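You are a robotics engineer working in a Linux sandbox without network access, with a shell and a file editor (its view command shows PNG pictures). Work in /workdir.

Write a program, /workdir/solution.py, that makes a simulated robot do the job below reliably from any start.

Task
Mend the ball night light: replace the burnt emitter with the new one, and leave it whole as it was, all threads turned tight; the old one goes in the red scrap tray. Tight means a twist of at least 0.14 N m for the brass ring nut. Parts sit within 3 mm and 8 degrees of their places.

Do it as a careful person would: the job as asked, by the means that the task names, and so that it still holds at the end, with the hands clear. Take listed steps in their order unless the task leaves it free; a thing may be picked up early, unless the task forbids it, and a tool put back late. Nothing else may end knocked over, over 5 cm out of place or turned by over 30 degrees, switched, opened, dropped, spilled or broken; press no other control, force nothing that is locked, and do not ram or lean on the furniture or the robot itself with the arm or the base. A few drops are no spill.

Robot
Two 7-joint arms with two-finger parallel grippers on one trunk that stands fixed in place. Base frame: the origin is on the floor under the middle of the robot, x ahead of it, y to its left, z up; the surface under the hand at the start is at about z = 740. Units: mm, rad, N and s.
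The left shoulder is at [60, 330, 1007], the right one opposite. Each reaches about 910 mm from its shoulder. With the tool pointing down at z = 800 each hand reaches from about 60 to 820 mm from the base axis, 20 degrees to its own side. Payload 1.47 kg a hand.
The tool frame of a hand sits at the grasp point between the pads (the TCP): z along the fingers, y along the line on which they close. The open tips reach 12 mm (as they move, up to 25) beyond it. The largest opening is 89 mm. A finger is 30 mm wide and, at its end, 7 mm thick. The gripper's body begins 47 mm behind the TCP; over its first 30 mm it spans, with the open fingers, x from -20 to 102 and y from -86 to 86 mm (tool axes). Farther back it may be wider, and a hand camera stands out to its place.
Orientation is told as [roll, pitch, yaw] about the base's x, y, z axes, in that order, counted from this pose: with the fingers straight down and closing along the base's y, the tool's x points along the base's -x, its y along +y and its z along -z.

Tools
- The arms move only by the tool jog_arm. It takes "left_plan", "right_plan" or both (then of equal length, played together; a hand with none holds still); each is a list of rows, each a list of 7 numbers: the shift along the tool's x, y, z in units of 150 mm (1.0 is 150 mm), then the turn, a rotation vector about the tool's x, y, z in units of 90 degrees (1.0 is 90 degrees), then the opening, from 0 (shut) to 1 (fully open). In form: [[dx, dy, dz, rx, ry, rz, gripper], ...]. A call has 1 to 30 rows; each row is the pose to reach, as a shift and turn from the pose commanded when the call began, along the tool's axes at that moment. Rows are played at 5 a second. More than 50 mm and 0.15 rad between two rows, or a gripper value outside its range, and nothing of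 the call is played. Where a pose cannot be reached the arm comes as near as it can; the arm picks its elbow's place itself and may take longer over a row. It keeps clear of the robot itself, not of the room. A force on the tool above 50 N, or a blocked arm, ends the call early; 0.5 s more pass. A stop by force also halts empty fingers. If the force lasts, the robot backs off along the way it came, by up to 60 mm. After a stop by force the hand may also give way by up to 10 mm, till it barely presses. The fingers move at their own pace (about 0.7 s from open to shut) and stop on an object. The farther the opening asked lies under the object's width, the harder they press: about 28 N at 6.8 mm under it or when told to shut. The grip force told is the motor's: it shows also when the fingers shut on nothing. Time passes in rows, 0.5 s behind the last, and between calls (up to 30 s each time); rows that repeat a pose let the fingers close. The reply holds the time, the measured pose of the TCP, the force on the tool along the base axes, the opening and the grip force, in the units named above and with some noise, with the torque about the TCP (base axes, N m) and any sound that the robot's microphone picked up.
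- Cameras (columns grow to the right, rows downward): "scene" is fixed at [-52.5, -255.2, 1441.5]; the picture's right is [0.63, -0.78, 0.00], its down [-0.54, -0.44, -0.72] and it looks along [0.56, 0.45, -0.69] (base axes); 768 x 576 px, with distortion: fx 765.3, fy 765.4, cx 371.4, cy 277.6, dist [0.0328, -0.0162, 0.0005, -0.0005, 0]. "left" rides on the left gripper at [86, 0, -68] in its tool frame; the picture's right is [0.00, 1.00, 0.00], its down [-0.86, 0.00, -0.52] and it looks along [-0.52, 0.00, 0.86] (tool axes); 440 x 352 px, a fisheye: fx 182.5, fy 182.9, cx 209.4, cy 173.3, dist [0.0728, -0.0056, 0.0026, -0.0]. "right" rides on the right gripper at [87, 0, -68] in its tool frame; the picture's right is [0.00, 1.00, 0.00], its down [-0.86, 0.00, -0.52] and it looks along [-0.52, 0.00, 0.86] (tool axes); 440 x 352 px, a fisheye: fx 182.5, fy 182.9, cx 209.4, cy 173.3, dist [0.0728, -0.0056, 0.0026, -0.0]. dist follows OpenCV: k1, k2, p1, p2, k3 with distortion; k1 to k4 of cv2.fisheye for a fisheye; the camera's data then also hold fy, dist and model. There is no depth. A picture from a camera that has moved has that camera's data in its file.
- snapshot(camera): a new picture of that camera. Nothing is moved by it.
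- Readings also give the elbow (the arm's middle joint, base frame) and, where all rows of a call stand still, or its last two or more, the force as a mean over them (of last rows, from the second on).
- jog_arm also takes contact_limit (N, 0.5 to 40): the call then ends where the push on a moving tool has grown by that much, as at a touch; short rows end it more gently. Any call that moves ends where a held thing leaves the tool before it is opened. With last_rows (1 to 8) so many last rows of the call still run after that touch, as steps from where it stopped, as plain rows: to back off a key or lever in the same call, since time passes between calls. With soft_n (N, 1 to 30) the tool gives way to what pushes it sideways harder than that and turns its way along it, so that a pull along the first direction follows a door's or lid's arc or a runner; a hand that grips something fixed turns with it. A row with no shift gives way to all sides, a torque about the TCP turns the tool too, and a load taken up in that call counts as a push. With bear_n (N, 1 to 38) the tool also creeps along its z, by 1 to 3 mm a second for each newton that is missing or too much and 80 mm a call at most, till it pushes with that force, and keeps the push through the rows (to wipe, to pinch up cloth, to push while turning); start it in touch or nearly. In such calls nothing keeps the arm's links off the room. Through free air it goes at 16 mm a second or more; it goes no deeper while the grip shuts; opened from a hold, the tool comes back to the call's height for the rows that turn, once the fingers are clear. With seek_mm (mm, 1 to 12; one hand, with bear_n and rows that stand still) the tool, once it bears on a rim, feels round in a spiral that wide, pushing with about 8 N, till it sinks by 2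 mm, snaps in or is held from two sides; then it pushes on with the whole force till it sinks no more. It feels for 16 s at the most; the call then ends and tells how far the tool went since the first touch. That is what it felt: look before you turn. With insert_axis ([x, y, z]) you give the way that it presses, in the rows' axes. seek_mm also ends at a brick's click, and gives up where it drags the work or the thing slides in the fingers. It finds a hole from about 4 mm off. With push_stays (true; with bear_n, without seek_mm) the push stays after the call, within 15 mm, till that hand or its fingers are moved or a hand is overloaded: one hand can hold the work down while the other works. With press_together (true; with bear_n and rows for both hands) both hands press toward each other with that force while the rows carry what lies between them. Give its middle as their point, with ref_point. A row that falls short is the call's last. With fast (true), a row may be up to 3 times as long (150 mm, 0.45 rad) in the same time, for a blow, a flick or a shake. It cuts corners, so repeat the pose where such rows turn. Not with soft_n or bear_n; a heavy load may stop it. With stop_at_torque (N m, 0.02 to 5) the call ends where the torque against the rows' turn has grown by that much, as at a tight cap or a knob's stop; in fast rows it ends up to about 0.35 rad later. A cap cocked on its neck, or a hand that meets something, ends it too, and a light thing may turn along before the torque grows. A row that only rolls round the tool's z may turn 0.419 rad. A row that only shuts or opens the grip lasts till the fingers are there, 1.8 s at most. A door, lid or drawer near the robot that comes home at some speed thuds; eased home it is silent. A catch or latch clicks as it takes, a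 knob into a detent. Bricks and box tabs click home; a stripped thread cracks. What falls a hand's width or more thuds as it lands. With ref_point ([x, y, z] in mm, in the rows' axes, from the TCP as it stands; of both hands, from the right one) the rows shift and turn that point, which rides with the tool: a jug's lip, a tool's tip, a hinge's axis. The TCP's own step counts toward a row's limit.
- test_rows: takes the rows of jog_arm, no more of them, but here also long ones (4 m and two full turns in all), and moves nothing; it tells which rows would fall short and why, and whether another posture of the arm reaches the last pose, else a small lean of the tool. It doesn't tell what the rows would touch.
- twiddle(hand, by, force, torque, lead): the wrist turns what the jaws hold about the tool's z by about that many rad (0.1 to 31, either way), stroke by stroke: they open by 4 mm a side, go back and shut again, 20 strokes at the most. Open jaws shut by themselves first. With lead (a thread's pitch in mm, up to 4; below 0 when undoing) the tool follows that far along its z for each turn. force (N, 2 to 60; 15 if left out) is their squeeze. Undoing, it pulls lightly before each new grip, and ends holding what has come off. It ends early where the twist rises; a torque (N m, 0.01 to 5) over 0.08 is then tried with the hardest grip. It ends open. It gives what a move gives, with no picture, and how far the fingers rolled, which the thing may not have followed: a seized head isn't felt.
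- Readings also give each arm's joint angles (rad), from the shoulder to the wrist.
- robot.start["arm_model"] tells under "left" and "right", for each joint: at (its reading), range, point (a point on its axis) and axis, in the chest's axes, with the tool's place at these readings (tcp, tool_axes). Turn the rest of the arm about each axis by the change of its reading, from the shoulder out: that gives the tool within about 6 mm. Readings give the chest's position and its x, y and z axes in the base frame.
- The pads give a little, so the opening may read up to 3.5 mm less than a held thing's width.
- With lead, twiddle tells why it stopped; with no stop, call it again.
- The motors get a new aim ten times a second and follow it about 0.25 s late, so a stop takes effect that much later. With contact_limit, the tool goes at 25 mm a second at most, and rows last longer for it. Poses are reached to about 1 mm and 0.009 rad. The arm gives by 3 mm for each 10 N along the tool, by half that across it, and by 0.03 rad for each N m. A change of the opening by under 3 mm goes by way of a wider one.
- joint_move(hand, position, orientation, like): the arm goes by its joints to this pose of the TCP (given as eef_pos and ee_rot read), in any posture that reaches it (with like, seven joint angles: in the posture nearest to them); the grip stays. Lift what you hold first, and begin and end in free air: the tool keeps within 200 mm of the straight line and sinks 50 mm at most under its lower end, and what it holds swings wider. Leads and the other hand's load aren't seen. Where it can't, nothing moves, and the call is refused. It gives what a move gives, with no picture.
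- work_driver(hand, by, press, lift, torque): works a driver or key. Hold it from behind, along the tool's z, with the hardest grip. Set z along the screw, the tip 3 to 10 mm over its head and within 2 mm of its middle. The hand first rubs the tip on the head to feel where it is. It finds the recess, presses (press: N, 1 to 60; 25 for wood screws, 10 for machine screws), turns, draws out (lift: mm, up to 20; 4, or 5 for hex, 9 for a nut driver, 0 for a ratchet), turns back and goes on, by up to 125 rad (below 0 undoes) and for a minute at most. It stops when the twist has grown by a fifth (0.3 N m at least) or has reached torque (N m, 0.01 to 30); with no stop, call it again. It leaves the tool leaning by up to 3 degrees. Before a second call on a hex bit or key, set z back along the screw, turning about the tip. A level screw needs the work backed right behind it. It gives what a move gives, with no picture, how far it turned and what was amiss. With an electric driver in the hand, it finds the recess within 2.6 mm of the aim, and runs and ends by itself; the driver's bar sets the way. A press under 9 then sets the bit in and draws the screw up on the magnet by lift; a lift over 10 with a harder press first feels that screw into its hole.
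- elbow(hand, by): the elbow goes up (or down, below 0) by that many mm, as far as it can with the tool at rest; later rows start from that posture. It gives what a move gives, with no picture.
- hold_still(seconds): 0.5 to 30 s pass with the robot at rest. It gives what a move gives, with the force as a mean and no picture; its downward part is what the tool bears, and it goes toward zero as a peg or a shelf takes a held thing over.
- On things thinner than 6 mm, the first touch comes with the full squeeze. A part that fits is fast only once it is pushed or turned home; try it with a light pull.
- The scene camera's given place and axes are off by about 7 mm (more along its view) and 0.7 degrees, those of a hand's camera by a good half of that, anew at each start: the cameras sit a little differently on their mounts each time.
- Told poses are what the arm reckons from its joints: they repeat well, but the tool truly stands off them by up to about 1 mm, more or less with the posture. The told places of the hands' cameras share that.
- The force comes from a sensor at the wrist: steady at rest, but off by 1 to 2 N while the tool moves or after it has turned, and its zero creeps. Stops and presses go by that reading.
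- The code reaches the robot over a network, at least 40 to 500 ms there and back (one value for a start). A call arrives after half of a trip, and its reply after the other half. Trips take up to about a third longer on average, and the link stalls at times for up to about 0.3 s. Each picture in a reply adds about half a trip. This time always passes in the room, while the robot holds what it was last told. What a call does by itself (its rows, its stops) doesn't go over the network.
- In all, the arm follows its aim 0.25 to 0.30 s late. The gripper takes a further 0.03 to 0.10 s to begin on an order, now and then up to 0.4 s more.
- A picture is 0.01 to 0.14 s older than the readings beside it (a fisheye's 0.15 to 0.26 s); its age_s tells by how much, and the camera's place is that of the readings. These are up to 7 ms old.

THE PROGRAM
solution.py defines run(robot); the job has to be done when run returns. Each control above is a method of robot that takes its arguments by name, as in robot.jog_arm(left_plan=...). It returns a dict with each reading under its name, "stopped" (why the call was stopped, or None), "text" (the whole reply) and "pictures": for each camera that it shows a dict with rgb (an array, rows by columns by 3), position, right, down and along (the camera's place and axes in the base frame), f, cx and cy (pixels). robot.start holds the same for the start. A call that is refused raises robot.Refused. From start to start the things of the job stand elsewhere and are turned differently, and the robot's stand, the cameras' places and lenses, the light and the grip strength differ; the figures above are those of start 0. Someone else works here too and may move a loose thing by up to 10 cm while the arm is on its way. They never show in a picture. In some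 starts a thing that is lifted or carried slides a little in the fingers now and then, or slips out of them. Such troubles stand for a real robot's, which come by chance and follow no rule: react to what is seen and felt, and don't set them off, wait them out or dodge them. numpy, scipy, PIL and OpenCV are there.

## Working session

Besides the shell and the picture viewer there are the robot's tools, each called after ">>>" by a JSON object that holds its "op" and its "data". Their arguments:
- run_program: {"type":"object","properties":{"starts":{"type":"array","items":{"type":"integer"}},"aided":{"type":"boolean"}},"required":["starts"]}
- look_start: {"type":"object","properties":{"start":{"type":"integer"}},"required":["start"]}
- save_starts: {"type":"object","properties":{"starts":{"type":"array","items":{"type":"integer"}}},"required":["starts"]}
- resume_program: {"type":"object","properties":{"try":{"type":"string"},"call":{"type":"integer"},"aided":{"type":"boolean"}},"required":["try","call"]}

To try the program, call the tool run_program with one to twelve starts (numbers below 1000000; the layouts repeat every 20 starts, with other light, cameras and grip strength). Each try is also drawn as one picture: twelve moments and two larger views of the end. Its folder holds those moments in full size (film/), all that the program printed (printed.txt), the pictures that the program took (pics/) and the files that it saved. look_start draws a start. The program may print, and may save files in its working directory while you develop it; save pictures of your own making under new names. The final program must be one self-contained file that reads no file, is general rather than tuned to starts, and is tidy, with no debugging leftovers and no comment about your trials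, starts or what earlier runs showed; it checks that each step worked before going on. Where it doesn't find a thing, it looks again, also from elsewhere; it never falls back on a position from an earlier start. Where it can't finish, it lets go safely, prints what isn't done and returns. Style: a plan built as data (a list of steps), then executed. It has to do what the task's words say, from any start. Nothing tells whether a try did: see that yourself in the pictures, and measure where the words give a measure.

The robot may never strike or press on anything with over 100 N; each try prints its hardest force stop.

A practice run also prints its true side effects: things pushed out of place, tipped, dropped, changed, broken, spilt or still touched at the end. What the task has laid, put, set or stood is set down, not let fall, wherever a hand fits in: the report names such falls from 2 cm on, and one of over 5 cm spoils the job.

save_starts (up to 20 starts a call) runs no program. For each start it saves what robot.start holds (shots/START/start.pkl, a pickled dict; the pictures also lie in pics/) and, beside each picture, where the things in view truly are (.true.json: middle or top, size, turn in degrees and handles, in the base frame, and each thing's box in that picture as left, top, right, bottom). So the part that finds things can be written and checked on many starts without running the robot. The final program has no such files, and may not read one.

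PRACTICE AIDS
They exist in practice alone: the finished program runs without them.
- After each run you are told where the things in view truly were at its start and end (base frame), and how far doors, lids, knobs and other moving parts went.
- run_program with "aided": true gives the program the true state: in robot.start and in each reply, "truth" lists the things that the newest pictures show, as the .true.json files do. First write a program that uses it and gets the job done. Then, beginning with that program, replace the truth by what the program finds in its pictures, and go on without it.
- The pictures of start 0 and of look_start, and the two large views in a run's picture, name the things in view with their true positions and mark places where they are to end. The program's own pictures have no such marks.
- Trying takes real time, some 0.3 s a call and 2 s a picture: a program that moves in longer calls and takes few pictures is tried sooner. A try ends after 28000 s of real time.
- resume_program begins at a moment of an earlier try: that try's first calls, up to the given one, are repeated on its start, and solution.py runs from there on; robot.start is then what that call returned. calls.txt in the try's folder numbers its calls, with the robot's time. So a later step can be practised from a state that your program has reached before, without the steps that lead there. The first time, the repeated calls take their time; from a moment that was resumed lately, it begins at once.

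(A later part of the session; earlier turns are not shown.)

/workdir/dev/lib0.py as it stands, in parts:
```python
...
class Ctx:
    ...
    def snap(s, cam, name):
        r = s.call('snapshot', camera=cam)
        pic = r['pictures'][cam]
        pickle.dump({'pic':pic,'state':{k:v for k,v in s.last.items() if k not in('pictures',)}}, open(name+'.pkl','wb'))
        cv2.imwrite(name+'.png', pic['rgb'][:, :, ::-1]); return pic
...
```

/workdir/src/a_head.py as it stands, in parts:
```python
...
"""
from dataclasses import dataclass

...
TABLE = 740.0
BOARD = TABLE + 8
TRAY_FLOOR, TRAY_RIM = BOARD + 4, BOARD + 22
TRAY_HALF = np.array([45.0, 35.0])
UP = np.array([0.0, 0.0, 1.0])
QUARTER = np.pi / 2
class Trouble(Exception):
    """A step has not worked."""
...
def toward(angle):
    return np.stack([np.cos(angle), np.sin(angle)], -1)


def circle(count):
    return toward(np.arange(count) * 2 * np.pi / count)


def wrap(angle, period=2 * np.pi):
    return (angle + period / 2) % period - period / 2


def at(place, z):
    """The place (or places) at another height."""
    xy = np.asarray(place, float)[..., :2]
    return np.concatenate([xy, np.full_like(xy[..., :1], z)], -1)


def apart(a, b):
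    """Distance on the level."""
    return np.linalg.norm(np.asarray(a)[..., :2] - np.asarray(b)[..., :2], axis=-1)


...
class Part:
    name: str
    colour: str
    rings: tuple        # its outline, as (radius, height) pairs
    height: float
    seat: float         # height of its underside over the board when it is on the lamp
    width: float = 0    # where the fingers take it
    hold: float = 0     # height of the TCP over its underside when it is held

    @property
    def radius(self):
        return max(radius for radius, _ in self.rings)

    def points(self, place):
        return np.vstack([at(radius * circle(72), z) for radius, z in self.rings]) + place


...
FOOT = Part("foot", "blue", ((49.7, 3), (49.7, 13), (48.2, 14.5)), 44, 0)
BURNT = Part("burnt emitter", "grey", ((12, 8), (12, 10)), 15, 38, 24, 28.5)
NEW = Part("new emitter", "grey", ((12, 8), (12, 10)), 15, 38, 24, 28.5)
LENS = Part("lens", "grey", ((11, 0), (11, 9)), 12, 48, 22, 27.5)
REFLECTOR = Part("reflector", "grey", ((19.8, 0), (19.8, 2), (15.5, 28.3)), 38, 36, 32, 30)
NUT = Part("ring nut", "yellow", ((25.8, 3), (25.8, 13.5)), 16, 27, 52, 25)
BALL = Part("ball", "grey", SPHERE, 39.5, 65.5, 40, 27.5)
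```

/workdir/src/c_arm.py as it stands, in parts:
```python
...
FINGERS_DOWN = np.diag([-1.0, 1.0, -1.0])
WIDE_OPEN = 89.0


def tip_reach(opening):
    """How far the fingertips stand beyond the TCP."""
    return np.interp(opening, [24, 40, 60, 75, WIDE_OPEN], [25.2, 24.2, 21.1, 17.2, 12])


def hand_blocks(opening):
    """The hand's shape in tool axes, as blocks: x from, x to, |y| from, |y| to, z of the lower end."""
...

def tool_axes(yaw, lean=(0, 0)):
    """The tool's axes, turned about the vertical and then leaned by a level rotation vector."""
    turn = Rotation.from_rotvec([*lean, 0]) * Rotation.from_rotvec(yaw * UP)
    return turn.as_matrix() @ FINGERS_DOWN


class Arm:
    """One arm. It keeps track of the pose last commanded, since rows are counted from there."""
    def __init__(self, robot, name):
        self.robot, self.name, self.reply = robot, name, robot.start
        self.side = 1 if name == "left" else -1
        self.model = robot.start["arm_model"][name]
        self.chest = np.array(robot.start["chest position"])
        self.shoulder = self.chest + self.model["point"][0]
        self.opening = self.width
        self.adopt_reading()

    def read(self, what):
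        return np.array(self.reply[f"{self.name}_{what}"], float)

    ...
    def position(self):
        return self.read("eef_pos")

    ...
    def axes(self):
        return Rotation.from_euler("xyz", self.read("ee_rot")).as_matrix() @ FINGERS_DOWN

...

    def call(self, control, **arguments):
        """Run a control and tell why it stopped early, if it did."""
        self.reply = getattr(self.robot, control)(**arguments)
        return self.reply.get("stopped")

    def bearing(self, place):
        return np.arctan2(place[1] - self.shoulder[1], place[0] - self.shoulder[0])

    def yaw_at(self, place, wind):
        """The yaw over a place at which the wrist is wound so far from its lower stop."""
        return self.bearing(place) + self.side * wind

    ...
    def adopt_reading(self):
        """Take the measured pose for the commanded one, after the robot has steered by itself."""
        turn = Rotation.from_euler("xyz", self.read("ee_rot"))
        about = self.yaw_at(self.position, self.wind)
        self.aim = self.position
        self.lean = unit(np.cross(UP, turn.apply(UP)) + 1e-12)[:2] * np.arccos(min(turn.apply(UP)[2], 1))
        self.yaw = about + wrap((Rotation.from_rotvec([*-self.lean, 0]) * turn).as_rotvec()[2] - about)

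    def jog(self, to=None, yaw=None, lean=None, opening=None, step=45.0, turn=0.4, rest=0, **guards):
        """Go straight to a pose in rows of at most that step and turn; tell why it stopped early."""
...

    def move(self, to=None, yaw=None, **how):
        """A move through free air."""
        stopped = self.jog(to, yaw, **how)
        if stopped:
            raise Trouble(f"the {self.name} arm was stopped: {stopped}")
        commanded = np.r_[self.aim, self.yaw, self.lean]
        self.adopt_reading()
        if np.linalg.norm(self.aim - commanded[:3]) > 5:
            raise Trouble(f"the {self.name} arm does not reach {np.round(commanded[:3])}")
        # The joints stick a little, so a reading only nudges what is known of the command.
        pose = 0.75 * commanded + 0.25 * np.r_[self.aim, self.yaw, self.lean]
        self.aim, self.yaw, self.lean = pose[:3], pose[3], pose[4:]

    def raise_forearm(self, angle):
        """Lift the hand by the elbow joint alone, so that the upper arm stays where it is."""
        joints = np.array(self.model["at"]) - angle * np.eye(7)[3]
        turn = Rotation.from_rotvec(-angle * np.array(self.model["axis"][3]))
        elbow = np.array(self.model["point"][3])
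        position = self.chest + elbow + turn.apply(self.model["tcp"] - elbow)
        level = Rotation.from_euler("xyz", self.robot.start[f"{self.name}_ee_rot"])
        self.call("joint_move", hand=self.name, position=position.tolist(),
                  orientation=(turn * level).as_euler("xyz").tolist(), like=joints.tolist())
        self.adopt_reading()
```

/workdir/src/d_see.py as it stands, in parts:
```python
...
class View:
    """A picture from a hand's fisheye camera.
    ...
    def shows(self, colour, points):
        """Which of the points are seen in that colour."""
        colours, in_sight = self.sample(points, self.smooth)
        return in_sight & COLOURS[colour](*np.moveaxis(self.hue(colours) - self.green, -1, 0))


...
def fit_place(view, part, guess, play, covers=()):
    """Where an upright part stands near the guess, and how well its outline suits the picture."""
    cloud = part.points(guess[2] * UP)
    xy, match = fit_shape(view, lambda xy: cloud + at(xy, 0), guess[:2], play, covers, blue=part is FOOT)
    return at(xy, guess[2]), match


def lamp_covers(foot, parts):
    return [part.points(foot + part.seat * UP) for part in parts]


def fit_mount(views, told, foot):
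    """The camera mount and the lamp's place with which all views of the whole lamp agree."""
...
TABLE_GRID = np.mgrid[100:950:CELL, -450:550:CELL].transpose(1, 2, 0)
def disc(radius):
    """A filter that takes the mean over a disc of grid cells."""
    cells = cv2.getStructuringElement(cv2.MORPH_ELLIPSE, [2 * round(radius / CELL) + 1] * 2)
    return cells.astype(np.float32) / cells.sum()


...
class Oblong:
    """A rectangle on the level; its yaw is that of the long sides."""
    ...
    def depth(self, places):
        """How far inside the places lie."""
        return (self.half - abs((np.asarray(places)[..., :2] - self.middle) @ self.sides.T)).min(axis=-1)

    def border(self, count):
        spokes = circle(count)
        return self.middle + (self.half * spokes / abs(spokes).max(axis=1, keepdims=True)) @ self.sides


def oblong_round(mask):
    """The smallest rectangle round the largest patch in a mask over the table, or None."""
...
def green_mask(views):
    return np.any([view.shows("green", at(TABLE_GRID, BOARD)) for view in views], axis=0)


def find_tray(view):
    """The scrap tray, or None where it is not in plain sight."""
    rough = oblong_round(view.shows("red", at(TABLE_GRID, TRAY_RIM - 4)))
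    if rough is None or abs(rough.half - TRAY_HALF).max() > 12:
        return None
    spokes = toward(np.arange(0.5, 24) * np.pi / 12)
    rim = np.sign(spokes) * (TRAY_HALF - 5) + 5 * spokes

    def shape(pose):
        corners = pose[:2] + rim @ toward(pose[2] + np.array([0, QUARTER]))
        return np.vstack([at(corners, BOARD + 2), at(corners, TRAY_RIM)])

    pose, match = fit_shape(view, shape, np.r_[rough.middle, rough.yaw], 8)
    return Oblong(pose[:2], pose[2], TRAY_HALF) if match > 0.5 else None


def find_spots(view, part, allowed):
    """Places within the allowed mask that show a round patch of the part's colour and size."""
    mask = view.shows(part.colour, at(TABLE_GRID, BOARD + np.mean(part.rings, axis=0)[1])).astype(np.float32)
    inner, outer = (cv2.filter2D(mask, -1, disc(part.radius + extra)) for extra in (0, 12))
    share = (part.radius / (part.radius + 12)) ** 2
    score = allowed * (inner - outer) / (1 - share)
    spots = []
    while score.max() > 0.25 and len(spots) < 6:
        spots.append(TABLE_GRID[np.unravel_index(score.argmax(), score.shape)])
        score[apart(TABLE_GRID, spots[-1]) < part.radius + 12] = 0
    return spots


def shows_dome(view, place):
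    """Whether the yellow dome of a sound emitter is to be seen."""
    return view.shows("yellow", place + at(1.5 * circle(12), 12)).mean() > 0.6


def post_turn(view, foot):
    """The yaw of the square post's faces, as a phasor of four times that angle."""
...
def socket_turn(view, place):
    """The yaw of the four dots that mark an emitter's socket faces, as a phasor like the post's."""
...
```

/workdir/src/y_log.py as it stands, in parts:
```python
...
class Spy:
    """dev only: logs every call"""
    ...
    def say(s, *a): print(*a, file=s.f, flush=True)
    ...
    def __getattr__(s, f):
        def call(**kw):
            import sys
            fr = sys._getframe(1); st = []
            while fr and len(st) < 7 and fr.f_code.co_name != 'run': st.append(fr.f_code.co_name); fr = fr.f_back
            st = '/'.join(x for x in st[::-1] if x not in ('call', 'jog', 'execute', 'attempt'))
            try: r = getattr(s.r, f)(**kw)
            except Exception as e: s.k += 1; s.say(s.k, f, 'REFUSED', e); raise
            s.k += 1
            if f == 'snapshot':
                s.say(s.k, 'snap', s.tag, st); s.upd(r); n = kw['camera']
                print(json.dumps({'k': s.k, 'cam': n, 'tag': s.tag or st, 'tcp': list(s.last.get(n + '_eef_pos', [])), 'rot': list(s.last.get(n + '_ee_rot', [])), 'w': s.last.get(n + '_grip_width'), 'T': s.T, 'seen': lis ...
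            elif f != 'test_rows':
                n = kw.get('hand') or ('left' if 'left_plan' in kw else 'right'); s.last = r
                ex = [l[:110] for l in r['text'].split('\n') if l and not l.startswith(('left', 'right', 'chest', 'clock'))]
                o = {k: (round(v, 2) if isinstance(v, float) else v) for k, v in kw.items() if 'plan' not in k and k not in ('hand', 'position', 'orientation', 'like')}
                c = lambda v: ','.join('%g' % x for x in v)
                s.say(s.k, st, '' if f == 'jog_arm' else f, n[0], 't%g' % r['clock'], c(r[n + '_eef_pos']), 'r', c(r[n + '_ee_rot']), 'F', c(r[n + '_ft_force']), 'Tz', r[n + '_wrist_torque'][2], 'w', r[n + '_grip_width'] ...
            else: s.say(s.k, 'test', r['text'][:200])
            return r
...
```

```bash
cd /workdir && python - <<'EOF'
import re
p='src/d_see.py'; s=open(p).read()
a=s.index('def find_tray(view):'); b=s.index('def find_spots')
s=s[:a]+'''def tray_in(view):
    """The scrap tray, or None where it is not in plain sight."""
    tray = oblong_round(view.shows("red", at(TABLE_GRID, TRAY_RIM - 4)))
    return tray if tray and abs(tray.half - TRAY_HALF).max() < 4.5 else None


'''+s[b:]
open(p,'w').write(s)

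p='src/a_head.py'; s=open(p).read()
s=s.replace('''TRAY_FLOOR, TRAY_RIM''','''BOARD_HALF = np.array([280.0, 120.0])
TRAY_FLOOR, TRAY_RIM''',1)
open(p,'w').write(s)

p='src/c_arm.py'; s=open(p).read()
a=s.index('    def move(self'); b=s.index('    def raise_forearm')
s=s[:a]+'''    def move(self, to=None, yaw=None, lean=None, **how):
        """A move that has to arrive."""
        for _ in range(3):
            stopped = self.jog(to, yaw, lean, **how)
            to, yaw, lean = self.aim, self.yaw, self.lean
            if not stopped and np.linalg.norm(self.position - to) > 2.5:
                stopped = self.jog(rest=4)
            if stopped:
                raise Trouble(stopped)
            self.adopt_reading()
            if np.linalg.norm(self.aim - to) <= 2.5:
                # The joints stick a little, so a reading only nudges what is known of the command.
                pose = 0.75 * np.r_[to, yaw, lean] + 0.25 * np.r_[self.aim, self.yaw, self.lean]
                self.aim, self.yaw, self.lean = pose[:3], pose[3], pose[4:]
                return
        raise Trouble(f"the {self.name} arm does not reach {np.round(to)}")

    def descend(self, to):
        """Go down to a place where nothing should be in the way."""
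        self.move(to, step=5, rest=1, contact_limit=4)

    def touch_down(self, expected):
        """Feel downward for a touch, and tell how far above the expected place it came."""
        self.descend(expected + 12 * UP)
        if not self.jog(expected - 7 * UP, step=1.5, contact_limit=2):
            raise Trouble("nothing is felt under the hand")
        return self.position[2] - expected[2]

    def press(self, force):
        """Bear down for a moment, then ease off."""
        self.jog(rest=9, bear_n=force)
        self.aim = self.position - GIVE * self.read("ft_force")
        self.jog(self.position)

'''+s[b:]
s=s.replace('''WIDE_OPEN = 89.0
''','''WIDE_OPEN = 89.0
TIP = 25.2                              # how far the tips of nearly shut fingers stand beyond the TCP
GIVE = np.array([0.15, 0.15, 0.35])     # mm for each N on the tool
''').replace("[25.2, 24.2","[TIP, 24.2")
s=s.replace('''def tool_axes(''','''def clearance(points, tcp, axes, opening):
    """The least gap between the hand and the points. Heights are known best, so their gaps count triple."""
    x, y, z = ((points - tcp) @ axes).T[..., None]
    x0, x1, y0, y1, lower_end = hand_blocks(opening).T
    return np.max([x0 - x, x - x1, y0 - abs(y), abs(y) - y1, 3 * (z - lower_end)], axis=0).min()


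def tool_axes(''')
s=s.replace('''        self.opening = self.width
        self.adopt''','''        self.opening = self.width
        self.snaps_heard = 0
        self.adopt''')
s=s.replace('''        return self.reply.get("stopped")
''','''        self.snaps_heard += "snap" in self.reply["text"]
        return self.reply.get("stopped")
''')
s=s.replace('''    def call(self''','''    @property
    def twist(self):
        return self.read("wrist_torque")[2]

    def call(self''')
s=s.replace('''    @property
    def wind(self):''','''    def lean_at(self, place):
        """How the fingers have to lean outward to reach a place; not at all within about 700 mm."""
        angle = np.arcsin(np.clip((apart(place, self.shoulder) - 625) / 258, 0, 0.9)) - 0.3
        return max(angle, 0) * toward(self.bearing(place) - QUARTER)

    @property
    def wind(self):''')
open(p,'w').write(s)
EOF
cat > src/e_bench.py <<'EOF'
# ---------------------------------------------------------------------------- knowing

class Bench:
    """Where things are. A part whose whereabouts are in doubt is listed both as fitted and as loose."""

    def __init__(self):
        self.board = self.tray = self.foot = None
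        self.bare = None        # mask of the board where nothing was seen to lie
        self.fitted = {BURNT, LENS, REFLECTOR, NUT, BALL}
        self.loose = {}

    @property
    def top(self):
        return BOARD + max(part.seat + part.height for part in {FOOT, *self.fitted})

    def seat(self, part):
        return self.foot + part.seat * UP

    def grounded(self, place):
        """The place on the surface that lies under it."""
        if apart(place, self.foot) < FOOT.radius:
            return at(place, BOARD + FOOT.rings[-1][1])
        if self.tray.depth(place) > 0:
            return at(place, TRAY_FLOOR)
        return at(place, BOARD if self.board.depth(place) > 0 else TABLE)

    def others(self, part):
        return [(other, place) for other, place in self.loose.items() if other is not part]

    def obstacles(self, part):
        """Points on everything but that part."""
        rims = [Oblong(self.tray.middle, self.tray.yaw, TRAY_HALF - wall).border(90) for wall in (0, 5)]
        return np.vstack([FOOT.points(self.foot), self.foot + at(20 * circle(36), self.top - BOARD),
                          at(np.vstack(rims), TRAY_RIM), at(self.board.border(600), BOARD),
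                          *(other.points(place) for other, place in self.others(part))])

    def room(self, places, part):
        """How far the places lie from everything but that part."""
        gaps = [apart(places, place) - other.radius for other, place in [(FOOT, self.foot), *self.others(part)]]
        return np.min([*gaps, -self.tray.depth(places)], axis=0)

    def free_spot(self, part, shoulder):
        """A place to put the part aside: near the lamp, in easy reach, with room for the hand."""
        reach = apart(TABLE_GRID, shoulder)
        usable = (cv2.filter2D(self.bare.astype(np.float32), -1, disc(34)) > 0.99) & (reach > 280) & (reach < 690)
        if not usable.any():
            raise Trouble("there is no room on the board")
        cost = (apart(TABLE_GRID, self.foot) + 10 * (65 - self.room(TABLE_GRID, part)).clip(0)
                + (60 - self.board.depth(TABLE_GRID)).clip(0) + (reach - 600).clip(0))
        return at(TABLE_GRID[usable][cost[usable].argmin()], BOARD)


EOF
cat > src/f_job.py <<'EOF'
# ---------------------------------------------------------------------------- working

WIND = 1.3                  # how far the wrist is wound as a rule; it leaves room for a stroke
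STROKE = 4.1                # rad
THREAD = 3 * 2 * np.pi      # rad from tight to off
LEAD = 1.5 / (2 * np.pi)    # mm for each rad
TIGHT = 0.21                # N m: well over what is asked, and less than turns the whole lamp
AHEAD = np.array([450.0, 50.0])
LOOKOUTS = [((-60, -130), 1.0), ((-30, 90), 0.8), ((-120, -20), 0.5), ((-40, -80), 2.2), ((-40, 220), 1.8)]


class Job:
    def __init__(self, robot):
        self.robot, self.arm, self.bench = robot, Arm(robot, "left"), Bench()
        camera = robot.start["pictures"]["left"]
        offset = np.array([camera[k] for k in ("right", "down", "along")]) @ (camera["position"] - self.arm.position)
        self.told_mount = self.mount = np.r_[offset, 0, 0, 0, 0]
        self.held = None
        self.in_hand = None         # the place of the gripped part, in tool axes
        self.seen_in_hand = None    # where the camera saw it along the fingers' width when it was gripped
        self.undone = 0.0           # rad by which the nut stands off tight

    # ---- getting about and looking

    def travel(self, place, yaw=None, lean=None, opening=WIDE_OPEN):
        """Rise clear of everything and cross over to above a place."""
        arm = self.arm
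        height = self.bench.top + 8 + (self.held.hold if self.held else TIP)
        if arm.aim[2] < height - 2:
            arm.move(at(arm.aim, height), step=15)
        arm.move(at(place, max(height, place[2])), arm.yaw_at(place, WIND) if yaw is None else yaw,
                 arm.lean_at(place) if lean is None else lean, opening=None if self.held else opening,
                 step=30, rest=1)

    def look(self):
        picture = self.robot.snapshot(camera="left")["pictures"]["left"]
        return View(picture, self.arm.position, self.arm.axes, self.arm.width, self.mount)

    def look_at(self, place, wind=WIND, beyond=50):
        """A view from nearly above; the TCP stands beyond the place, since the camera trails it."""
        yaw = self.arm.yaw_at(place, wind)
        self.travel(place + at(beyond * toward(yaw), 0), yaw)
        return self.look()

    def scan(self):
        """Wide views from one lookout after another."""
        for offset, wind in LOOKOUTS:
            middle = self.bench.board.middle if self.bench.board else AHEAD
            yield self.look_at(at(middle + offset, BOARD + 230), wind, beyond=0)

    def guesses(self, part, last_seen, allowed):
        """Places where a part may be: where it was last, then what looks like it from the lookouts."""
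        if last_seen is not None:
            yield last_seen
        for view in self.scan():
            yield from find_spots(view, part, allowed)

    def find_lamp(self, opening=WIDE_OPEN):
        """Bring the hand over the lamp, and return the view from there."""
        bench = self.bench
        for guess in self.guesses(FOOT, bench.foot, bench.board.depth(TABLE_GRID) > 0):
            for _ in range(3):
                self.travel(at(guess, BOARD), opening=opening)
                view, covers = self.look(), lamp_covers(at(guess, BOARD), bench.fitted)
                covers += [self.held.points(self.held_place)] if self.held else []
                place, match = fit_place(view, FOOT, at(guess, BOARD), 10, covers)
                if match < 0.6:
                    break
                if apart(place, guess) < 3:
                    bench.foot = place
                    return view
                guess = place
        raise Trouble("the lamp is not to be seen")

    def find_loose(self, part):
        """Where a part stands off the lamp, or None."""
        bench = self.bench
        allowed = (bench.board.depth(TABLE_GRID) > -130) & (bench.room(TABLE_GRID, part) > 5)
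        for guess in self.guesses(part, bench.loose.get(part), allowed):
            for _ in range(3):
                guess = bench.grounded(guess)
                view = self.look_at(guess)
                place, match = fit_place(view, part, guess, 10)
                if match < 0.7 or (part is NEW and not shows_dome(view, place)):
                    break
                if np.linalg.norm(bench.grounded(place) - guess) < 4:
                    bench.loose[part] = place
                    bench.fitted.discard(part)
                    return view
                guess = place
        return None

    def find_tray(self):
        """Update the tray's place, and return a view of it."""
        for view in chain([self.look_at(at(self.bench.tray.middle, BOARD + 100), beyond=70)], self.scan()):
            tray = tray_in(view)
            if tray:
                self.bench.tray = tray
                return view
        raise Trouble("the scrap tray is not to be seen")

    # ---- taking and leaving

    @property
    def held_place(self):
        return self.arm.position + self.arm.axes @ self.in_hand

    def grips(self, part):
        return -4 < self.arm.width - part.width < 3

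    def sight_in_hand(self, view, part):
        place, _ = fit_place(view, part, self.held_place, 6)
        return (place - self.held_place) @ self.arm.axes[:, 0]

    def roomiest_pose(self, part, place, opening, winds, slides):
        """The TCP, yaw and lean with which the fingers stand round a part and keep clear of the rest."""
        lean, obstacles = self.arm.lean_at(place), self.bench.obstacles(part)
        obstacles = obstacles[apart(obstacles, place).argsort()[:600]]
        # Leaning fingers take the part near their lower corner.
        tip = place + (part.hold - TIP) * UP + np.linalg.norm(lean) * at(16 * toward(self.arm.bearing(place)), 11)

        def pose(wind, slide):
            yaw = self.arm.yaw_at(place, wind)
            return tip + tool_axes(yaw, lean) @ [slide, 0, -TIP], yaw, lean

        def merit(choice):
            tcp, yaw, _ = pose(*choice)
            gap = clearance(obstacles, tcp, tool_axes(yaw, lean), opening)
            return min(gap, 2 + gap / 3, 5) - 0.4 * abs(choice[0] - WIND) - 0.5 * abs(choice[1])

        return pose(*max(product(winds, slides), key=merit))

    def grip(self, part, place):
        """Shut the fingers on a part that stands between them."""
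        arm = self.arm
        self.in_hand = (place - arm.position) @ arm.axes * [1, 0, 1]
        arm.jog(opening=part.width - 8)
        if not self.grips(part):
            self.bench.loose.setdefault(part, None)
            raise Trouble(f"the {part.name} is not between the fingers")

    def grip_fitted(self, part):
        self.find_lamp(part.width + 20)
        place = self.bench.seat(part) + (LEAD * min(self.undone, THREAD) if part is NUT else 0) * UP
        self.arm.descend(place + (part.hold - TIP) * UP - TIP * self.arm.axes[:, 2])
        self.grip(part, place)

    def grip_loose(self, part):
        place, opening = self.bench.loose[part], part.width + 20
        winds = [np.pi] if self.arm.lean_at(place).any() else np.arange(0.4, 5.5, 0.1)
        tcp, yaw, lean = self.roomiest_pose(part, place, opening, winds, range(-8, 9, 2))
        self.travel(tcp, yaw, lean, opening)
        self.arm.descend(tcp)
        self.grip(part, place)

    def comes_free(self):
        """Pull gently on what is gripped. If the whole lamp comes along, set it back."""
        start = self.arm.aim
        self.arm.move(start + 10 * UP, step=3, rest=1)
        free = self.arm.read("ft_force")[2] > -4
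        if not free:
            self.arm.move(start, step=3)
        return free

    def lift(self, part):
        self.seen_in_hand = self.sight_in_hand(self.look(), part)
        if not self.comes_free():
            raise Trouble(f"the {part.name} does not come off")
        self.held = part
        self.bench.fitted.discard(part)
        self.bench.loose.pop(part, None)

    def pick(self, part):
        if part in self.bench.loose and self.find_loose(part):
            self.grip_loose(part)
        elif part in self.bench.fitted:
            self.grip_fitted(part)
        else:
            raise Trouble(f"the {part.name} is not to be seen")
        self.lift(part)

    def lower(self, place, yaw, lean):
        """Lower the held part onto a place, and tell how far above it the part came to rest."""
        tcp = place - tool_axes(yaw, lean) @ self.in_hand
        self.travel(tcp, yaw, lean)
        above = self.arm.touch_down(tcp)
        if not self.grips(self.held):
            raise Trouble(f"the {self.held.name} has slipped out")
        return above

    def release(self, spread=18):
        self.arm.jog(opening=self.held.width + spread)
        self.held = None

    def put_aside(self):
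        """Stand the held part on a bare place on the board."""
        arm, bench, part = self.arm, self.bench, self.held
        spot = bench.free_spot(part, arm.shoulder)
        yaw, lean = (arm.yaw, arm.lean) if np.linalg.norm(arm.lean) > 0.02 else (arm.yaw_at(spot, WIND), (0, 0))
        self.travel(spot, yaw, lean)
        patch = np.vstack([radius * circle(24) for radius in range(4, 33, 7)])
        if self.look().shows("green", spot + at(patch, 0)).mean() < 0.7 or self.lower(spot, yaw, lean) > 7:
            bench.bare &= apart(TABLE_GRID, spot) > 10
            raise Trouble("something lies in the way")
        bench.loose[part] = spot
        self.release()

    def recover(self):
        """After a failed step: put down what is held, or note that it is lost, and draw back."""
        arm, part = self.arm, self.held
        if part and self.grips(part):
            self.put_aside()
        elif part:
            self.bench.fitted.add(part)
            self.bench.loose[part] = self.bench.grounded(arm.position)
            self.held = None
        arm.jog(opening=arm.width + 6)
        arm.move(at(arm.aim, max(arm.aim[2], self.bench.top + 40)), step=15)

    # ---- fitting

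    def set_on(self, part, yaw=None):
        """Lower the held part onto the lamp, and tell how far above its seat it came to rest."""
        if abs(self.sight_in_hand(self.find_lamp(), part) - self.seen_in_hand) > 2.5:
            raise Trouble(f"the {part.name} has slid in the fingers")
        return self.lower(self.bench.seat(part), self.arm.yaw if yaw is None else yaw, self.arm.lean_at(self.bench.foot))

    def leave_fitted(self, part):
        if self.held_place[2] > self.bench.seat(part)[2] + 3:
            raise Trouble(f"the {part.name} does not go home")
        self.bench.fitted.add(part)
        self.release()

    def feel(self, part, height, opening=4, force=None):
        """Check with the fingertips that a fitted part stands as high as it should; press it first if asked."""
        tcp = self.bench.seat(part) + (height + TIP) * UP
        self.travel(tcp + 12 * UP, opening=opening)
        self.arm.touch_down(tcp)
        if force:
            self.arm.press(force)
        if abs(self.arm.position[2] - tcp[2]) > 2.5:
            raise Trouble(f"the {part.name} does not sit right")

    def regrip_nut(self, yaw):
        """Let go of the nut, wind the wrist and take it again; return the twist read with empty fingers."""
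        arm = self.arm
        place = self.bench.seat(NUT) + LEAD * np.clip(self.undone, 0, THREAD) * UP
        arm.jog(opening=NUT.width + 10)
        arm.jog(yaw=yaw)
        arm.move(place + NUT.hold * UP, yaw, (0, 0), rest=1)
        idle = arm.twist
        self.grip(NUT, place)
        return idle

    def turn_nut(self, angle, **how):
        """Turn the gripped nut along its thread, a positive angle undoing it; tell why it stopped early."""
        arm = self.arm
        start = arm.yaw
        stopped = arm.jog(arm.aim + LEAD * angle * UP, start + angle, **how)
        self.undone += arm.yaw - start
        return stopped

    # ---- the steps of the plan

    def make_room(self):
        Arm(self.robot, "right").raise_forearm(0.8)

    def survey(self):
        """Find the board, the lamp and the tray, and learn from the lamp how the camera sits on the hand."""
        bench, views, lamps = self.bench, [], []
        for view in self.scan():
            views.append(view)
            bench.board = oblong_round(green_mask(views))
            if bench.board:
                lamps = find_spots(view, FOOT, bench.board.depth(TABLE_GRID) > 0) or lamps
                whole = abs(bench.board.half - BOARD_HALF).max() < 12
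                if len(views) > 1 and whole and lamps and any(map(tray_in, views)):
                    break
        else:
            raise Trouble("the board with the lamp and the tray is not to be seen")
        views.append(self.look_at(at(lamps[0], BOARD + 150), 0.9, beyond=60))
        views += [self.look_at(at(lamps[0], BOARD), wind, beyond=0) for wind in (1, 5, 3)]
        self.mount, bench.foot = fit_mount(views, self.told_mount, lamps[0])
        bench.bare = green_mask(views)
        bench.board = oblong_round(bench.bare)
        bench.tray = next(filter(None, map(tray_in, views)), None)
        if not bench.tray:
            raise Trouble("the scrap tray is not to be seen")

    def lay_ready(self, part):
        """See that a part stands flat on the board, where the hand can take it from straight above."""
        if not self.find_loose(part):
            raise Trouble(f"the {part.name} is not to be seen")
        place = self.bench.loose[part]
        if self.bench.board.depth(place) < part.radius or self.arm.lean_at(place).any():
            self.grip_loose(part)
            self.lift(part)
            self.put_aside()

    def take_off(self, part):
        if part in self.bench.fitted and not (part in self.bench.loose and self.find_loose(part)):
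            self.grip_fitted(part)
            self.lift(part)
            self.put_aside()

    def draw_near(self):
        """Slide the lamp a little nearer if the upright hand hardly reaches it."""
        arm, foot = self.arm, self.bench.foot
        if arm.lean_at(foot).any():
            self.grip_fitted(NUT)
            way = min(apart(foot, arm.shoulder) - 690, 42) * toward(arm.bearing(foot))
            self.bench.foot = foot - at(way, 0)
            arm.jog(arm.aim - at(way, 0), step=3)
            arm.jog(opening=NUT.width + 18)

    def unscrew(self):
        self.grip_fitted(NUT)
        start = self.arm.yaw
        for _ in range(10):
            self.arm.jog(self.arm.aim - 0.5 * UP)
            if self.turn_nut(STROKE / 2) or self.turn_nut(STROKE / 2):
                raise Trouble("the ring nut is stuck")
            if self.undone > THREAD + 1 and self.comes_free():
                self.held = NUT
                self.bench.fitted.discard(NUT)
                self.put_aside()
                return
            self.regrip_nut(start)
        raise Trouble("the ring nut does not come off")

    def scrap(self, part):
        bench = self.bench
        if part in bench.fitted or bench.tray.depth(bench.loose[part]) < 10:
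            self.pick(part)
            self.find_tray()
            place = at(bench.tray.middle, TRAY_FLOOR)
            _, yaw, lean = self.roomiest_pose(part, place, part.width + 6, np.arange(0.4, 3.7, 0.1), [0])
            if self.lower(place + 15 * np.linalg.norm(lean) * UP, yaw, lean) > 7:
                raise Trouble("something lies in the way")
            bench.loose[part] = place
            self.arm.jog(self.arm.aim + UP)
            self.release(spread=6)
        self.find_tray()
        if bench.tray.depth(bench.loose[part]) < 10:
            raise Trouble(f"the {part.name} is not in the tray")

    def plug_in(self, part):
        """Turn the emitter's square socket to suit the post, push it on till it snaps, and press it level."""
        arm, bench = self.arm, self.bench
        self.take_off(part)
        self.find_lamp()
        foot, post = bench.foot, post_turn(self.look_at(bench.foot, beyond=55), bench.foot)
        view = self.find_loose(part)
        if not view:
            raise Trouble(f"the {part.name} is not to be seen")
        socket = socket_turn(view, bench.loose[part])
        self.grip_loose(part)
        usual = arm.yaw_at(foot, WIND + 0.4)
        yaw = usual + wrap(arm.yaw + np.angle(post / socket) / 4 - usual, QUARTER)
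        self.lift(part)
        self.set_on(part, yaw)
        arm.press(10)
        self.leave_fitted(part)
        self.feel(part, 10, opening=12, force=13)

    def lay_on(self, part):
        self.take_off(part)
        self.pick(part)
        self.set_on(part)
        self.leave_fitted(part)
        self.feel(part, part.height)

    def screw_on(self):
        arm, bench = self.arm, self.bench
        if NUT in bench.loose:
            self.undone = THREAD
            self.pick(NUT)
            if self.set_on(NUT) > LEAD * THREAD + 3.5:
                raise Trouble("the ring nut does not reach its thread")
            arm.press(3)
            bench.fitted.add(NUT)
            self.release(spread=10)
        else:
            self.grip_fitted(NUT)
        start = arm.yaw_at(bench.foot, WIND) + STROKE
        for _ in range(12):
            self.regrip_nut(start)
            pace = 0.14 if self.undone > 1.5 * STROKE else 0.07
            if any(self.turn_nut(-STROKE / 2, turn=pace, stop_at_torque=0.1) for _ in range(2)):
                idle = self.regrip_nut(arm.yaw)
                for _ in range(10):
                    self.turn_nut(-0.06, rest=2)
                    if abs(arm.twist - idle) > TIGHT:
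                        arm.jog(opening=NUT.width + 18)
                        if self.undone > 1:
                            raise Trouble("the ring nut jams")
                        return
        raise Trouble("the ring nut does not get tight")

    def snap_on(self, part):
        self.take_off(part)
        self.pick(part)
        snaps = self.arm.snaps_heard
        self.set_on(part)
        self.arm.press(7)
        if self.arm.snaps_heard == snaps:
            raise Trouble(f"the {part.name} does not snap on")
        self.leave_fitted(part)

    def withdraw(self):
        self.travel(at(self.arm.aim, self.bench.top + 100))


PLAN = [
    ("lift the idle arm out of the way", Job.make_room),
    ("find the lamp and the tray", Job.survey),
    ("lay the new emitter ready", Job.lay_ready, NEW),
    ("take off the ball", Job.take_off, BALL),
    ("have the lamp within reach", Job.draw_near),
    ("unscrew the ring nut", Job.unscrew),
    ("take off the reflector", Job.take_off, REFLECTOR),
    ("take off the lens", Job.take_off, LENS),
    ("put the burnt emitter in the scrap tray", Job.scrap, BURNT),
    ("plug in the new emitter", Job.plug_in, NEW),
    ("put back the lens", Job.lay_on, LENS),
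    ("put back the reflector", Job.lay_on, REFLECTOR),
    ("screw the ring nut tight", Job.screw_on),
    ("snap on the ball", Job.snap_on, BALL),
    ("take the hand clear", Job.withdraw),
]
ATTEMPTS = 5


def attempt(job, words, step, *parts):
    """Run a step until it works, putting things in order after each failure."""
    for number in range(ATTEMPTS):
        try:
            if number:
                job.recover()
            step(job, *parts)
            return True
        except (Trouble, job.robot.Refused) as trouble:
            print(f"Could not {words}: {trouble}")
    return False


def run(robot):
    job = Job(robot)
    for number, step in enumerate(PLAN):
        if not attempt(job, *step):
            attempt(job, "let go", Job.recover)
            print("Not done: " + "; ".join(words for words, *_ in PLAN[number:]))
            return
    print("The night light is mended.")
EOF
sed -i 's/^from dataclasses import dataclass$/from dataclasses import dataclass\nfrom itertools import chain, product/' src/a_head.py
cat > src/z_tail.py <<'EOF'
_run = run
def run(robot):
    import builtins
    S = Spy(robot); G = globals(); np.set_printoptions(precision=1, suppress=True, linewidth=200)
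    def show(v):
        if isinstance(v, Part): return v.name.split()[0]
        if isinstance(v, complex): return '%.1fdeg|%.2f' % (np.degrees(np.angle(v)) / 4, abs(v))
        if isinstance(v, float): return '%.2f' % v
        if isinstance(v, (tuple, list)): return ' '.join(show(x) for x in v[:7])
        if isinstance(v, np.ndarray): return str(v) if v.size < 10 else ''
        if isinstance(v, Oblong): return '%s %.0f %s' % (v.middle, np.degrees(v.yaw), v.half)
        return str(v) if v is None or isinstance(v, (bool, np.bool_, int, str)) else ''
    def logged(f):
        def g(*a, **k):
            r = f(*a, **k); S.say('    #', f.__name__, show(a[:3]), '->', show(r)); return r
        return g
    for n in LOGGED:
        if '.' in n: c, m = n.split('.'); setattr(G[c], m, logged(getattr(G[c], m)))
        else: G[n] = logged(G[n])
    _look = Job.look
    def look(self): S.extra = {'mount': list(self.mount)}; return _look(self)
    Job.look = look
    _att = attempt
    def att(job, words, *a): S.say('##', words); return _att(job, words, *a)
    G['attempt'] = att
    def pr(*a): S.say('## !!', *a); builtins.print(str(a[0])[:90])
    G['print'] = pr
    try: _run(S)
    except Exception: S.say(traceback.format_exc()); builtins.print(traceback.format_exc()[-200:])
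    S.snapshot(camera='left'); S.snapshot(camera='scene')
LOGGED = ['fit_place', 'find_spots', 'tray_in', 'fit_mount', 'post_turn', 'socket_turn', 'shows_dome', 'Job.sight_in_hand', 'Job.roomiest_pose', 'Arm.touch_down']
EOF
sed -i "s/x not in ('call', 'jog', 'execute', 'attempt')/x not in ('call', 'jog', 'execute', 'attempt', 'att', 'g', 'move', 'look', '<genexpr>', '<listcomp>')/; s/len(st) < 7/len(st) < 14/" src/y_log.py
cat > dev/mk.sh <<'EOF'
#!/bin/bash
cd /workdir; if [ "$1" = final ]; then cat src/[a-x]_*.py > solution.py; else cat src/[a-z]_*.py $2 > solution.py; fi; python -m pyflakes solution.py 2>/dev/null; python -c "exec(open('solution.py').read())"; wc -l solution.py
EOF
chmod +x dev/mk.sh; dev/mk.sh; grep -n "Refused" runs/*/printed.txt | head -3
```

```text
1115 solution.py
```

```bash
cd /workdir && sed -i 's/for other, place in self.loose.items() if other is not part\]/for other, place in self.loose.items() if other is not part and place is not None]/' src/e_bench.py && dev/mk.sh
```

```text
1115 solution.py
```

>>> {"op": "run_program", "data": {"starts": [21,30,32,28], "aided": true}}

```text
start 21: the program crashed; ended at 0 s after 0 calls; force stops 0; side effects: none; picture: runs/019_start21/film.png
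truly, at the start (base frame, mm): night light foot middle [350.0, 53.0, 770.0], turned -104.0 degrees; silver reflector middle [350.0, 53.0, 803.0], turned -104.0 degrees; new emitter middle [352.0, -175.0, 755.0], turned 156.0 degrees; brass ring nut middle [350.0, 53.0, 783.0], turned -104.0 degrees; night light ball middle [350.0, 53.0, 834.0], turned -104.0 degrees; red scrap tray top [507.0, -18.0, 752.0], turned 89.0 degrees; green project board middle [404.0, 12.0, 748.0], turned -84.0 degrees; red scrap tray middle [507.0, -18.0, 759.0], turned 89.0 degrees; night light leaflet middle [719.0, -3.0, 873.0], turned -99.0 degrees
truly, at the end (base frame, mm): night light foot middle [350.0, 53.0, 770.0], turned -104.0 degrees; silver reflector middle [350.0, 53.0, 803.0], turned -104.0 degrees; new emitter middle [352.0, -175.0, 755.0], turned 156.0 degrees; brass ring nut middle [350.0, 53.0, 783.0], turned -104.0 degrees; night light ball middle [350.0, 53.0, 834.0], turned -104.0 degrees; red scrap tray top [507.0, -18.0, 752.0], turned 89.0 degrees; green project board middle [404.0, 12.0, 748.0], turned -84.0 degrees; red scrap tray middle [507.0, -18.0, 759.0], turned 89.0 degrees; night light leaflet middle [719.0, -3.0, 873.0], turned -99.0 degrees
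Traceback (most recent call last):
  File "solution.py", line 1112, in run
    try: _run(S)
         ~~~~^^^
  File "solution.py", line 1038, in run
    if not attempt(job, *step):
           ~~~~~~~^^^^^^^^^^^^
  File "solution.py", line 1108, in att
    def att(job, words, *a): S.say('##', words); return _att(job, words, *a)
                             ~~~~~^^^^^^^^^^^^^
  File "solution.py", line 1051, in say
    def say(s, *a): print(*a, file=s.f, flush=True)
                    ~~~~~^^^^^^^^^^^^^^^^^^^^^^^^^^
TypeError: run.<locals>.pr() got an unexpected keyword argument 'file'

During handling of the above exception, another exception occurred:

Traceback (most recent call last):
  File "solution.py", line 1113, in run
    except Exception: S.say(traceback.format_exc()); builtins.print(traceback.format_exc()[-200:])
                      ~~~~~^^^^^^^^^^^^^^^^^^^^^^^^
  File "solution.py", line 1051, in say
    def say(s, *a): print(*a, file=s.f, flush=True)
                    ~~~~~^^^^^^^^^^^^^^^^^^^^^^^^^^
TypeError: run.<locals>.pr() got an unexpected keyword argument 'file'

start 30: the program crashed; ended at 0 s after 0 calls; force stops 0; side effects: none; picture: runs/019_start30/film.png
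truly, at the start (base frame, mm): night light foot middle [436.0, 116.0, 770.0], turned -149.0 degrees; silver reflector middle [436.0, 116.0, 803.0], turned -149.0 degrees; new emitter middle [322.0, -148.0, 747.0], turned -23.0 degrees; brass ring nut middle [436.0, 116.0, 783.0], turned -149.0 degrees; night light ball middle [436.0, 116.0, 834.0], turned -149.0 degrees; red scrap tray top [422.0, -137.0, 752.0], turned 24.0 degrees; red scrap tray middle [422.0, -137.0, 759.0], turned 24.0 degrees; green project board middle [466.0, 88.0, 748.0], turned -90.0 degrees
truly, at the end (base frame, mm): night light foot middle [436.0, 116.0, 770.0], turned -149.0 degrees; silver reflector middle [436.0, 116.0, 803.0], turned -149.0 degrees; new emitter middle [322.0, -148.0, 747.0], turned -23.0 degrees; brass ring nut middle [436.0, 116.0, 783.0], turned -149.0 degrees; night light ball middle [436.0, 116.0, 834.0], turned -149.0 degrees; red scrap tray top [422.0, -137.0, 752.0], turned 24.0 degrees; red scrap tray middle [422.0, -137.0, 759.0], turned 24.0 degrees; green project board middle [466.0, 88.0, 748.0], turned -90.0 degrees
Traceback (most recent call last):
  File "solution.py", line 1112, in run
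    try: _run(S)
         ~~~~^^^
  File "solution.py", line 1038, in run
    if not attempt(job, *step):
           ~~~~~~~^^^^^^^^^^^^
  File "solution.py", line 1108, in att
    def att(job, words, *a): S.say('##', words); return _att(job, words, *a)
                             ~~~~~^^^^^^^^^^^^^
  File "solution.py", line 1051, in say
    def say(s, *a): print(*a, file=s.f, flush=True)
                    ~~~~~^^^^^^^^^^^^^^^^^^^^^^^^^^
TypeError: run.<locals>.pr() got an unexpected keyword argument 'file'

During handling of the above exception, another exception occurred:

Traceback (most recent call last):
  File "solution.py", line 1113, in run
    except Exception: S.say(traceback.format_exc()); builtins.print(traceback.format_exc()[-200:])
                      ~~~~~^^^^^^^^^^^^^^^^^^^^^^^^
  File "solution.py", line 1051, in say
    def say(s, *a): print(*a, file=s.f, flush=True)
                    ~~~~~^^^^^^^^^^^^^^^^^^^^^^^^^^
TypeError: run.<locals>.pr() got an unexpected keyword argument 'file'

start 32: the program crashed; ended at 0 s after 0 calls; force stops 0; side effects: none; picture: runs/019_start32/film.png
truly, at the start (base frame, mm): night light foot middle [708.0, 33.0, 770.0], turned -128.0 degrees; silver reflector middle [708.0, 33.0, 803.0], turned -128.0 degrees; new emitter middle [582.0, -75.0, 751.0], turned 117.0 degrees; brass ring nut middle [708.0, 33.0, 783.0], turned -128.0 degrees; night light ball middle [708.0, 33.0, 834.0], turned -128.0 degrees; red scrap tray top [700.0, -170.0, 752.0], turned 89.0 degrees; red scrap tray middle [700.0, -170.0, 759.0], turned 89.0 degrees
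truly, at the end (base frame, mm): night light foot middle [708.0, 33.0, 770.0], turned -128.0 degrees; silver reflector middle [708.0, 33.0, 803.0], turned -128.0 degrees; new emitter middle [582.0, -75.0, 751.0], turned 117.0 degrees; brass ring nut middle [708.0, 33.0, 783.0], turned -128.0 degrees; night light ball middle [708.0, 33.0, 834.0], turned -128.0 degrees; red scrap tray top [700.0, -170.0, 752.0], turned 89.0 degrees; red scrap tray middle [700.0, -170.0, 759.0], turned 89.0 degrees
Traceback (most recent call last):
  File "solution.py", line 1112, in run
    try: _run(S)
         ~~~~^^^
  File "solution.py", line 1038, in run
    if not attempt(job, *step):
           ~~~~~~~^^^^^^^^^^^^
  File "solution.py", line 1108, in att
    def att(job, words, *a): S.say('##', words); return _att(job, words, *a)
                             ~~~~~^^^^^^^^^^^^^
  File "solution.py", line 1051, in say
    def say(s, *a): print(*a, file=s.f, flush=True)
                    ~~~~~^^^^^^^^^^^^^^^^^^^^^^^^^^
TypeError: run.<locals>.pr() got an unexpected keyword argument 'file'

During handling of the above exception, another exception occurred:

Traceback (most recent call last):
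  File "solution.py", line 1113, in run
    except Exception: S.say(traceback.format_exc()); builtins.print(traceback.format_exc()[-200:])
                      ~~~~~^^^^^^^^^^^^^^^^^^^^^^^^
  File "solution.py", line 1051, in say
    def say(s, *a): print(*a, file=s.f, flush=True)
                    ~~~~~^^^^^^^^^^^^^^^^^^^^^^^^^^
TypeError: run.<locals>.pr() got an unexpected keyword argument 'file'

start 28: the program crashed; ended at 0 s after 0 calls; force stops 0; side effects: none; picture: runs/019_start28/film.png
truly, at the start (base frame, mm): night light foot middle [501.0, 27.0, 770.0], turned -113.0 degrees; silver reflector middle [501.0, 27.0, 803.0], turned -113.0 degrees; new emitter middle [281.0, -39.0, 747.0], turned 59.0 degrees; brass ring nut middle [501.0, 27.0, 783.0], turned -113.0 degrees; night light ball middle [501.0, 27.0, 834.0], turned -113.0 degrees; red scrap tray top [401.0, -133.0, 752.0], turned -35.0 degrees; red scrap tray middle [401.0, -133.0, 759.0], turned -35.0 degrees; green project board middle [447.0, 79.0, 748.0], turned -92.0 degrees; night light leaflet middle [735.0, 99.0, 873.0], turned -79.0 degrees
truly, at the end (base frame, mm): night light foot middle [501.0, 27.0, 770.0], turned -113.0 degrees; silver reflector middle [501.0, 27.0, 803.0], turned -113.0 degrees; new emitter middle [281.0, -39.0, 747.0], turned 59.0 degrees; brass ring nut middle [501.0, 27.0, 783.0], turned -113.0 degrees; night light ball middle [501.0, 27.0, 834.0], turned -113.0 degrees; red scrap tray top [401.0, -133.0, 752.0], turned -35.0 degrees; red scrap tray middle [401.0, -133.0, 759.0], turned -35.0 degrees; green project board middle [447.0, 79.0, 748.0], turned -92.0 degrees; night light leaflet middle [735.0, 99.0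, 873.0], turned -79.0 degrees
Traceback (most recent call last):
  File "solution.py", line 1112, in run
    try: _run(S)
         ~~~~^^^
  File "solution.py", line 1038, in run
    if not attempt(job, *step):
           ~~~~~~~^^^^^^^^^^^^
  File "solution.py", line 1108, in att
    def att(job, words, *a): S.say('##', words); return _att(job, words, *a)
                             ~~~~~^^^^^^^^^^^^^
  File "solution.py", line 1051, in say
    def say(s, *a): print(*a, file=s.f, flush=True)
                    ~~~~~^^^^^^^^^^^^^^^^^^^^^^^^^^
TypeError: run.<locals>.pr() got an unexpected keyword argument 'file'

During handling of the above exception, another exception occurred:

Traceback (most recent call last):
  File "solution.py", line 1113, in run
    except Exception: S.say(traceback.format_exc()); builtins.print(traceback.format_exc()[-200:])
                      ~~~~~^^^^^^^^^^^^^^^^^^^^^^^^
  File "solution.py", line 1051, in say
    def say(s, *a): print(*a, file=s.f, flush=True)
                    ~~~~~^^^^^^^^^^^^^^^^^^^^^^^^^^
TypeError: run.<locals>.pr() got an unexpected keyword argument 'file'
```

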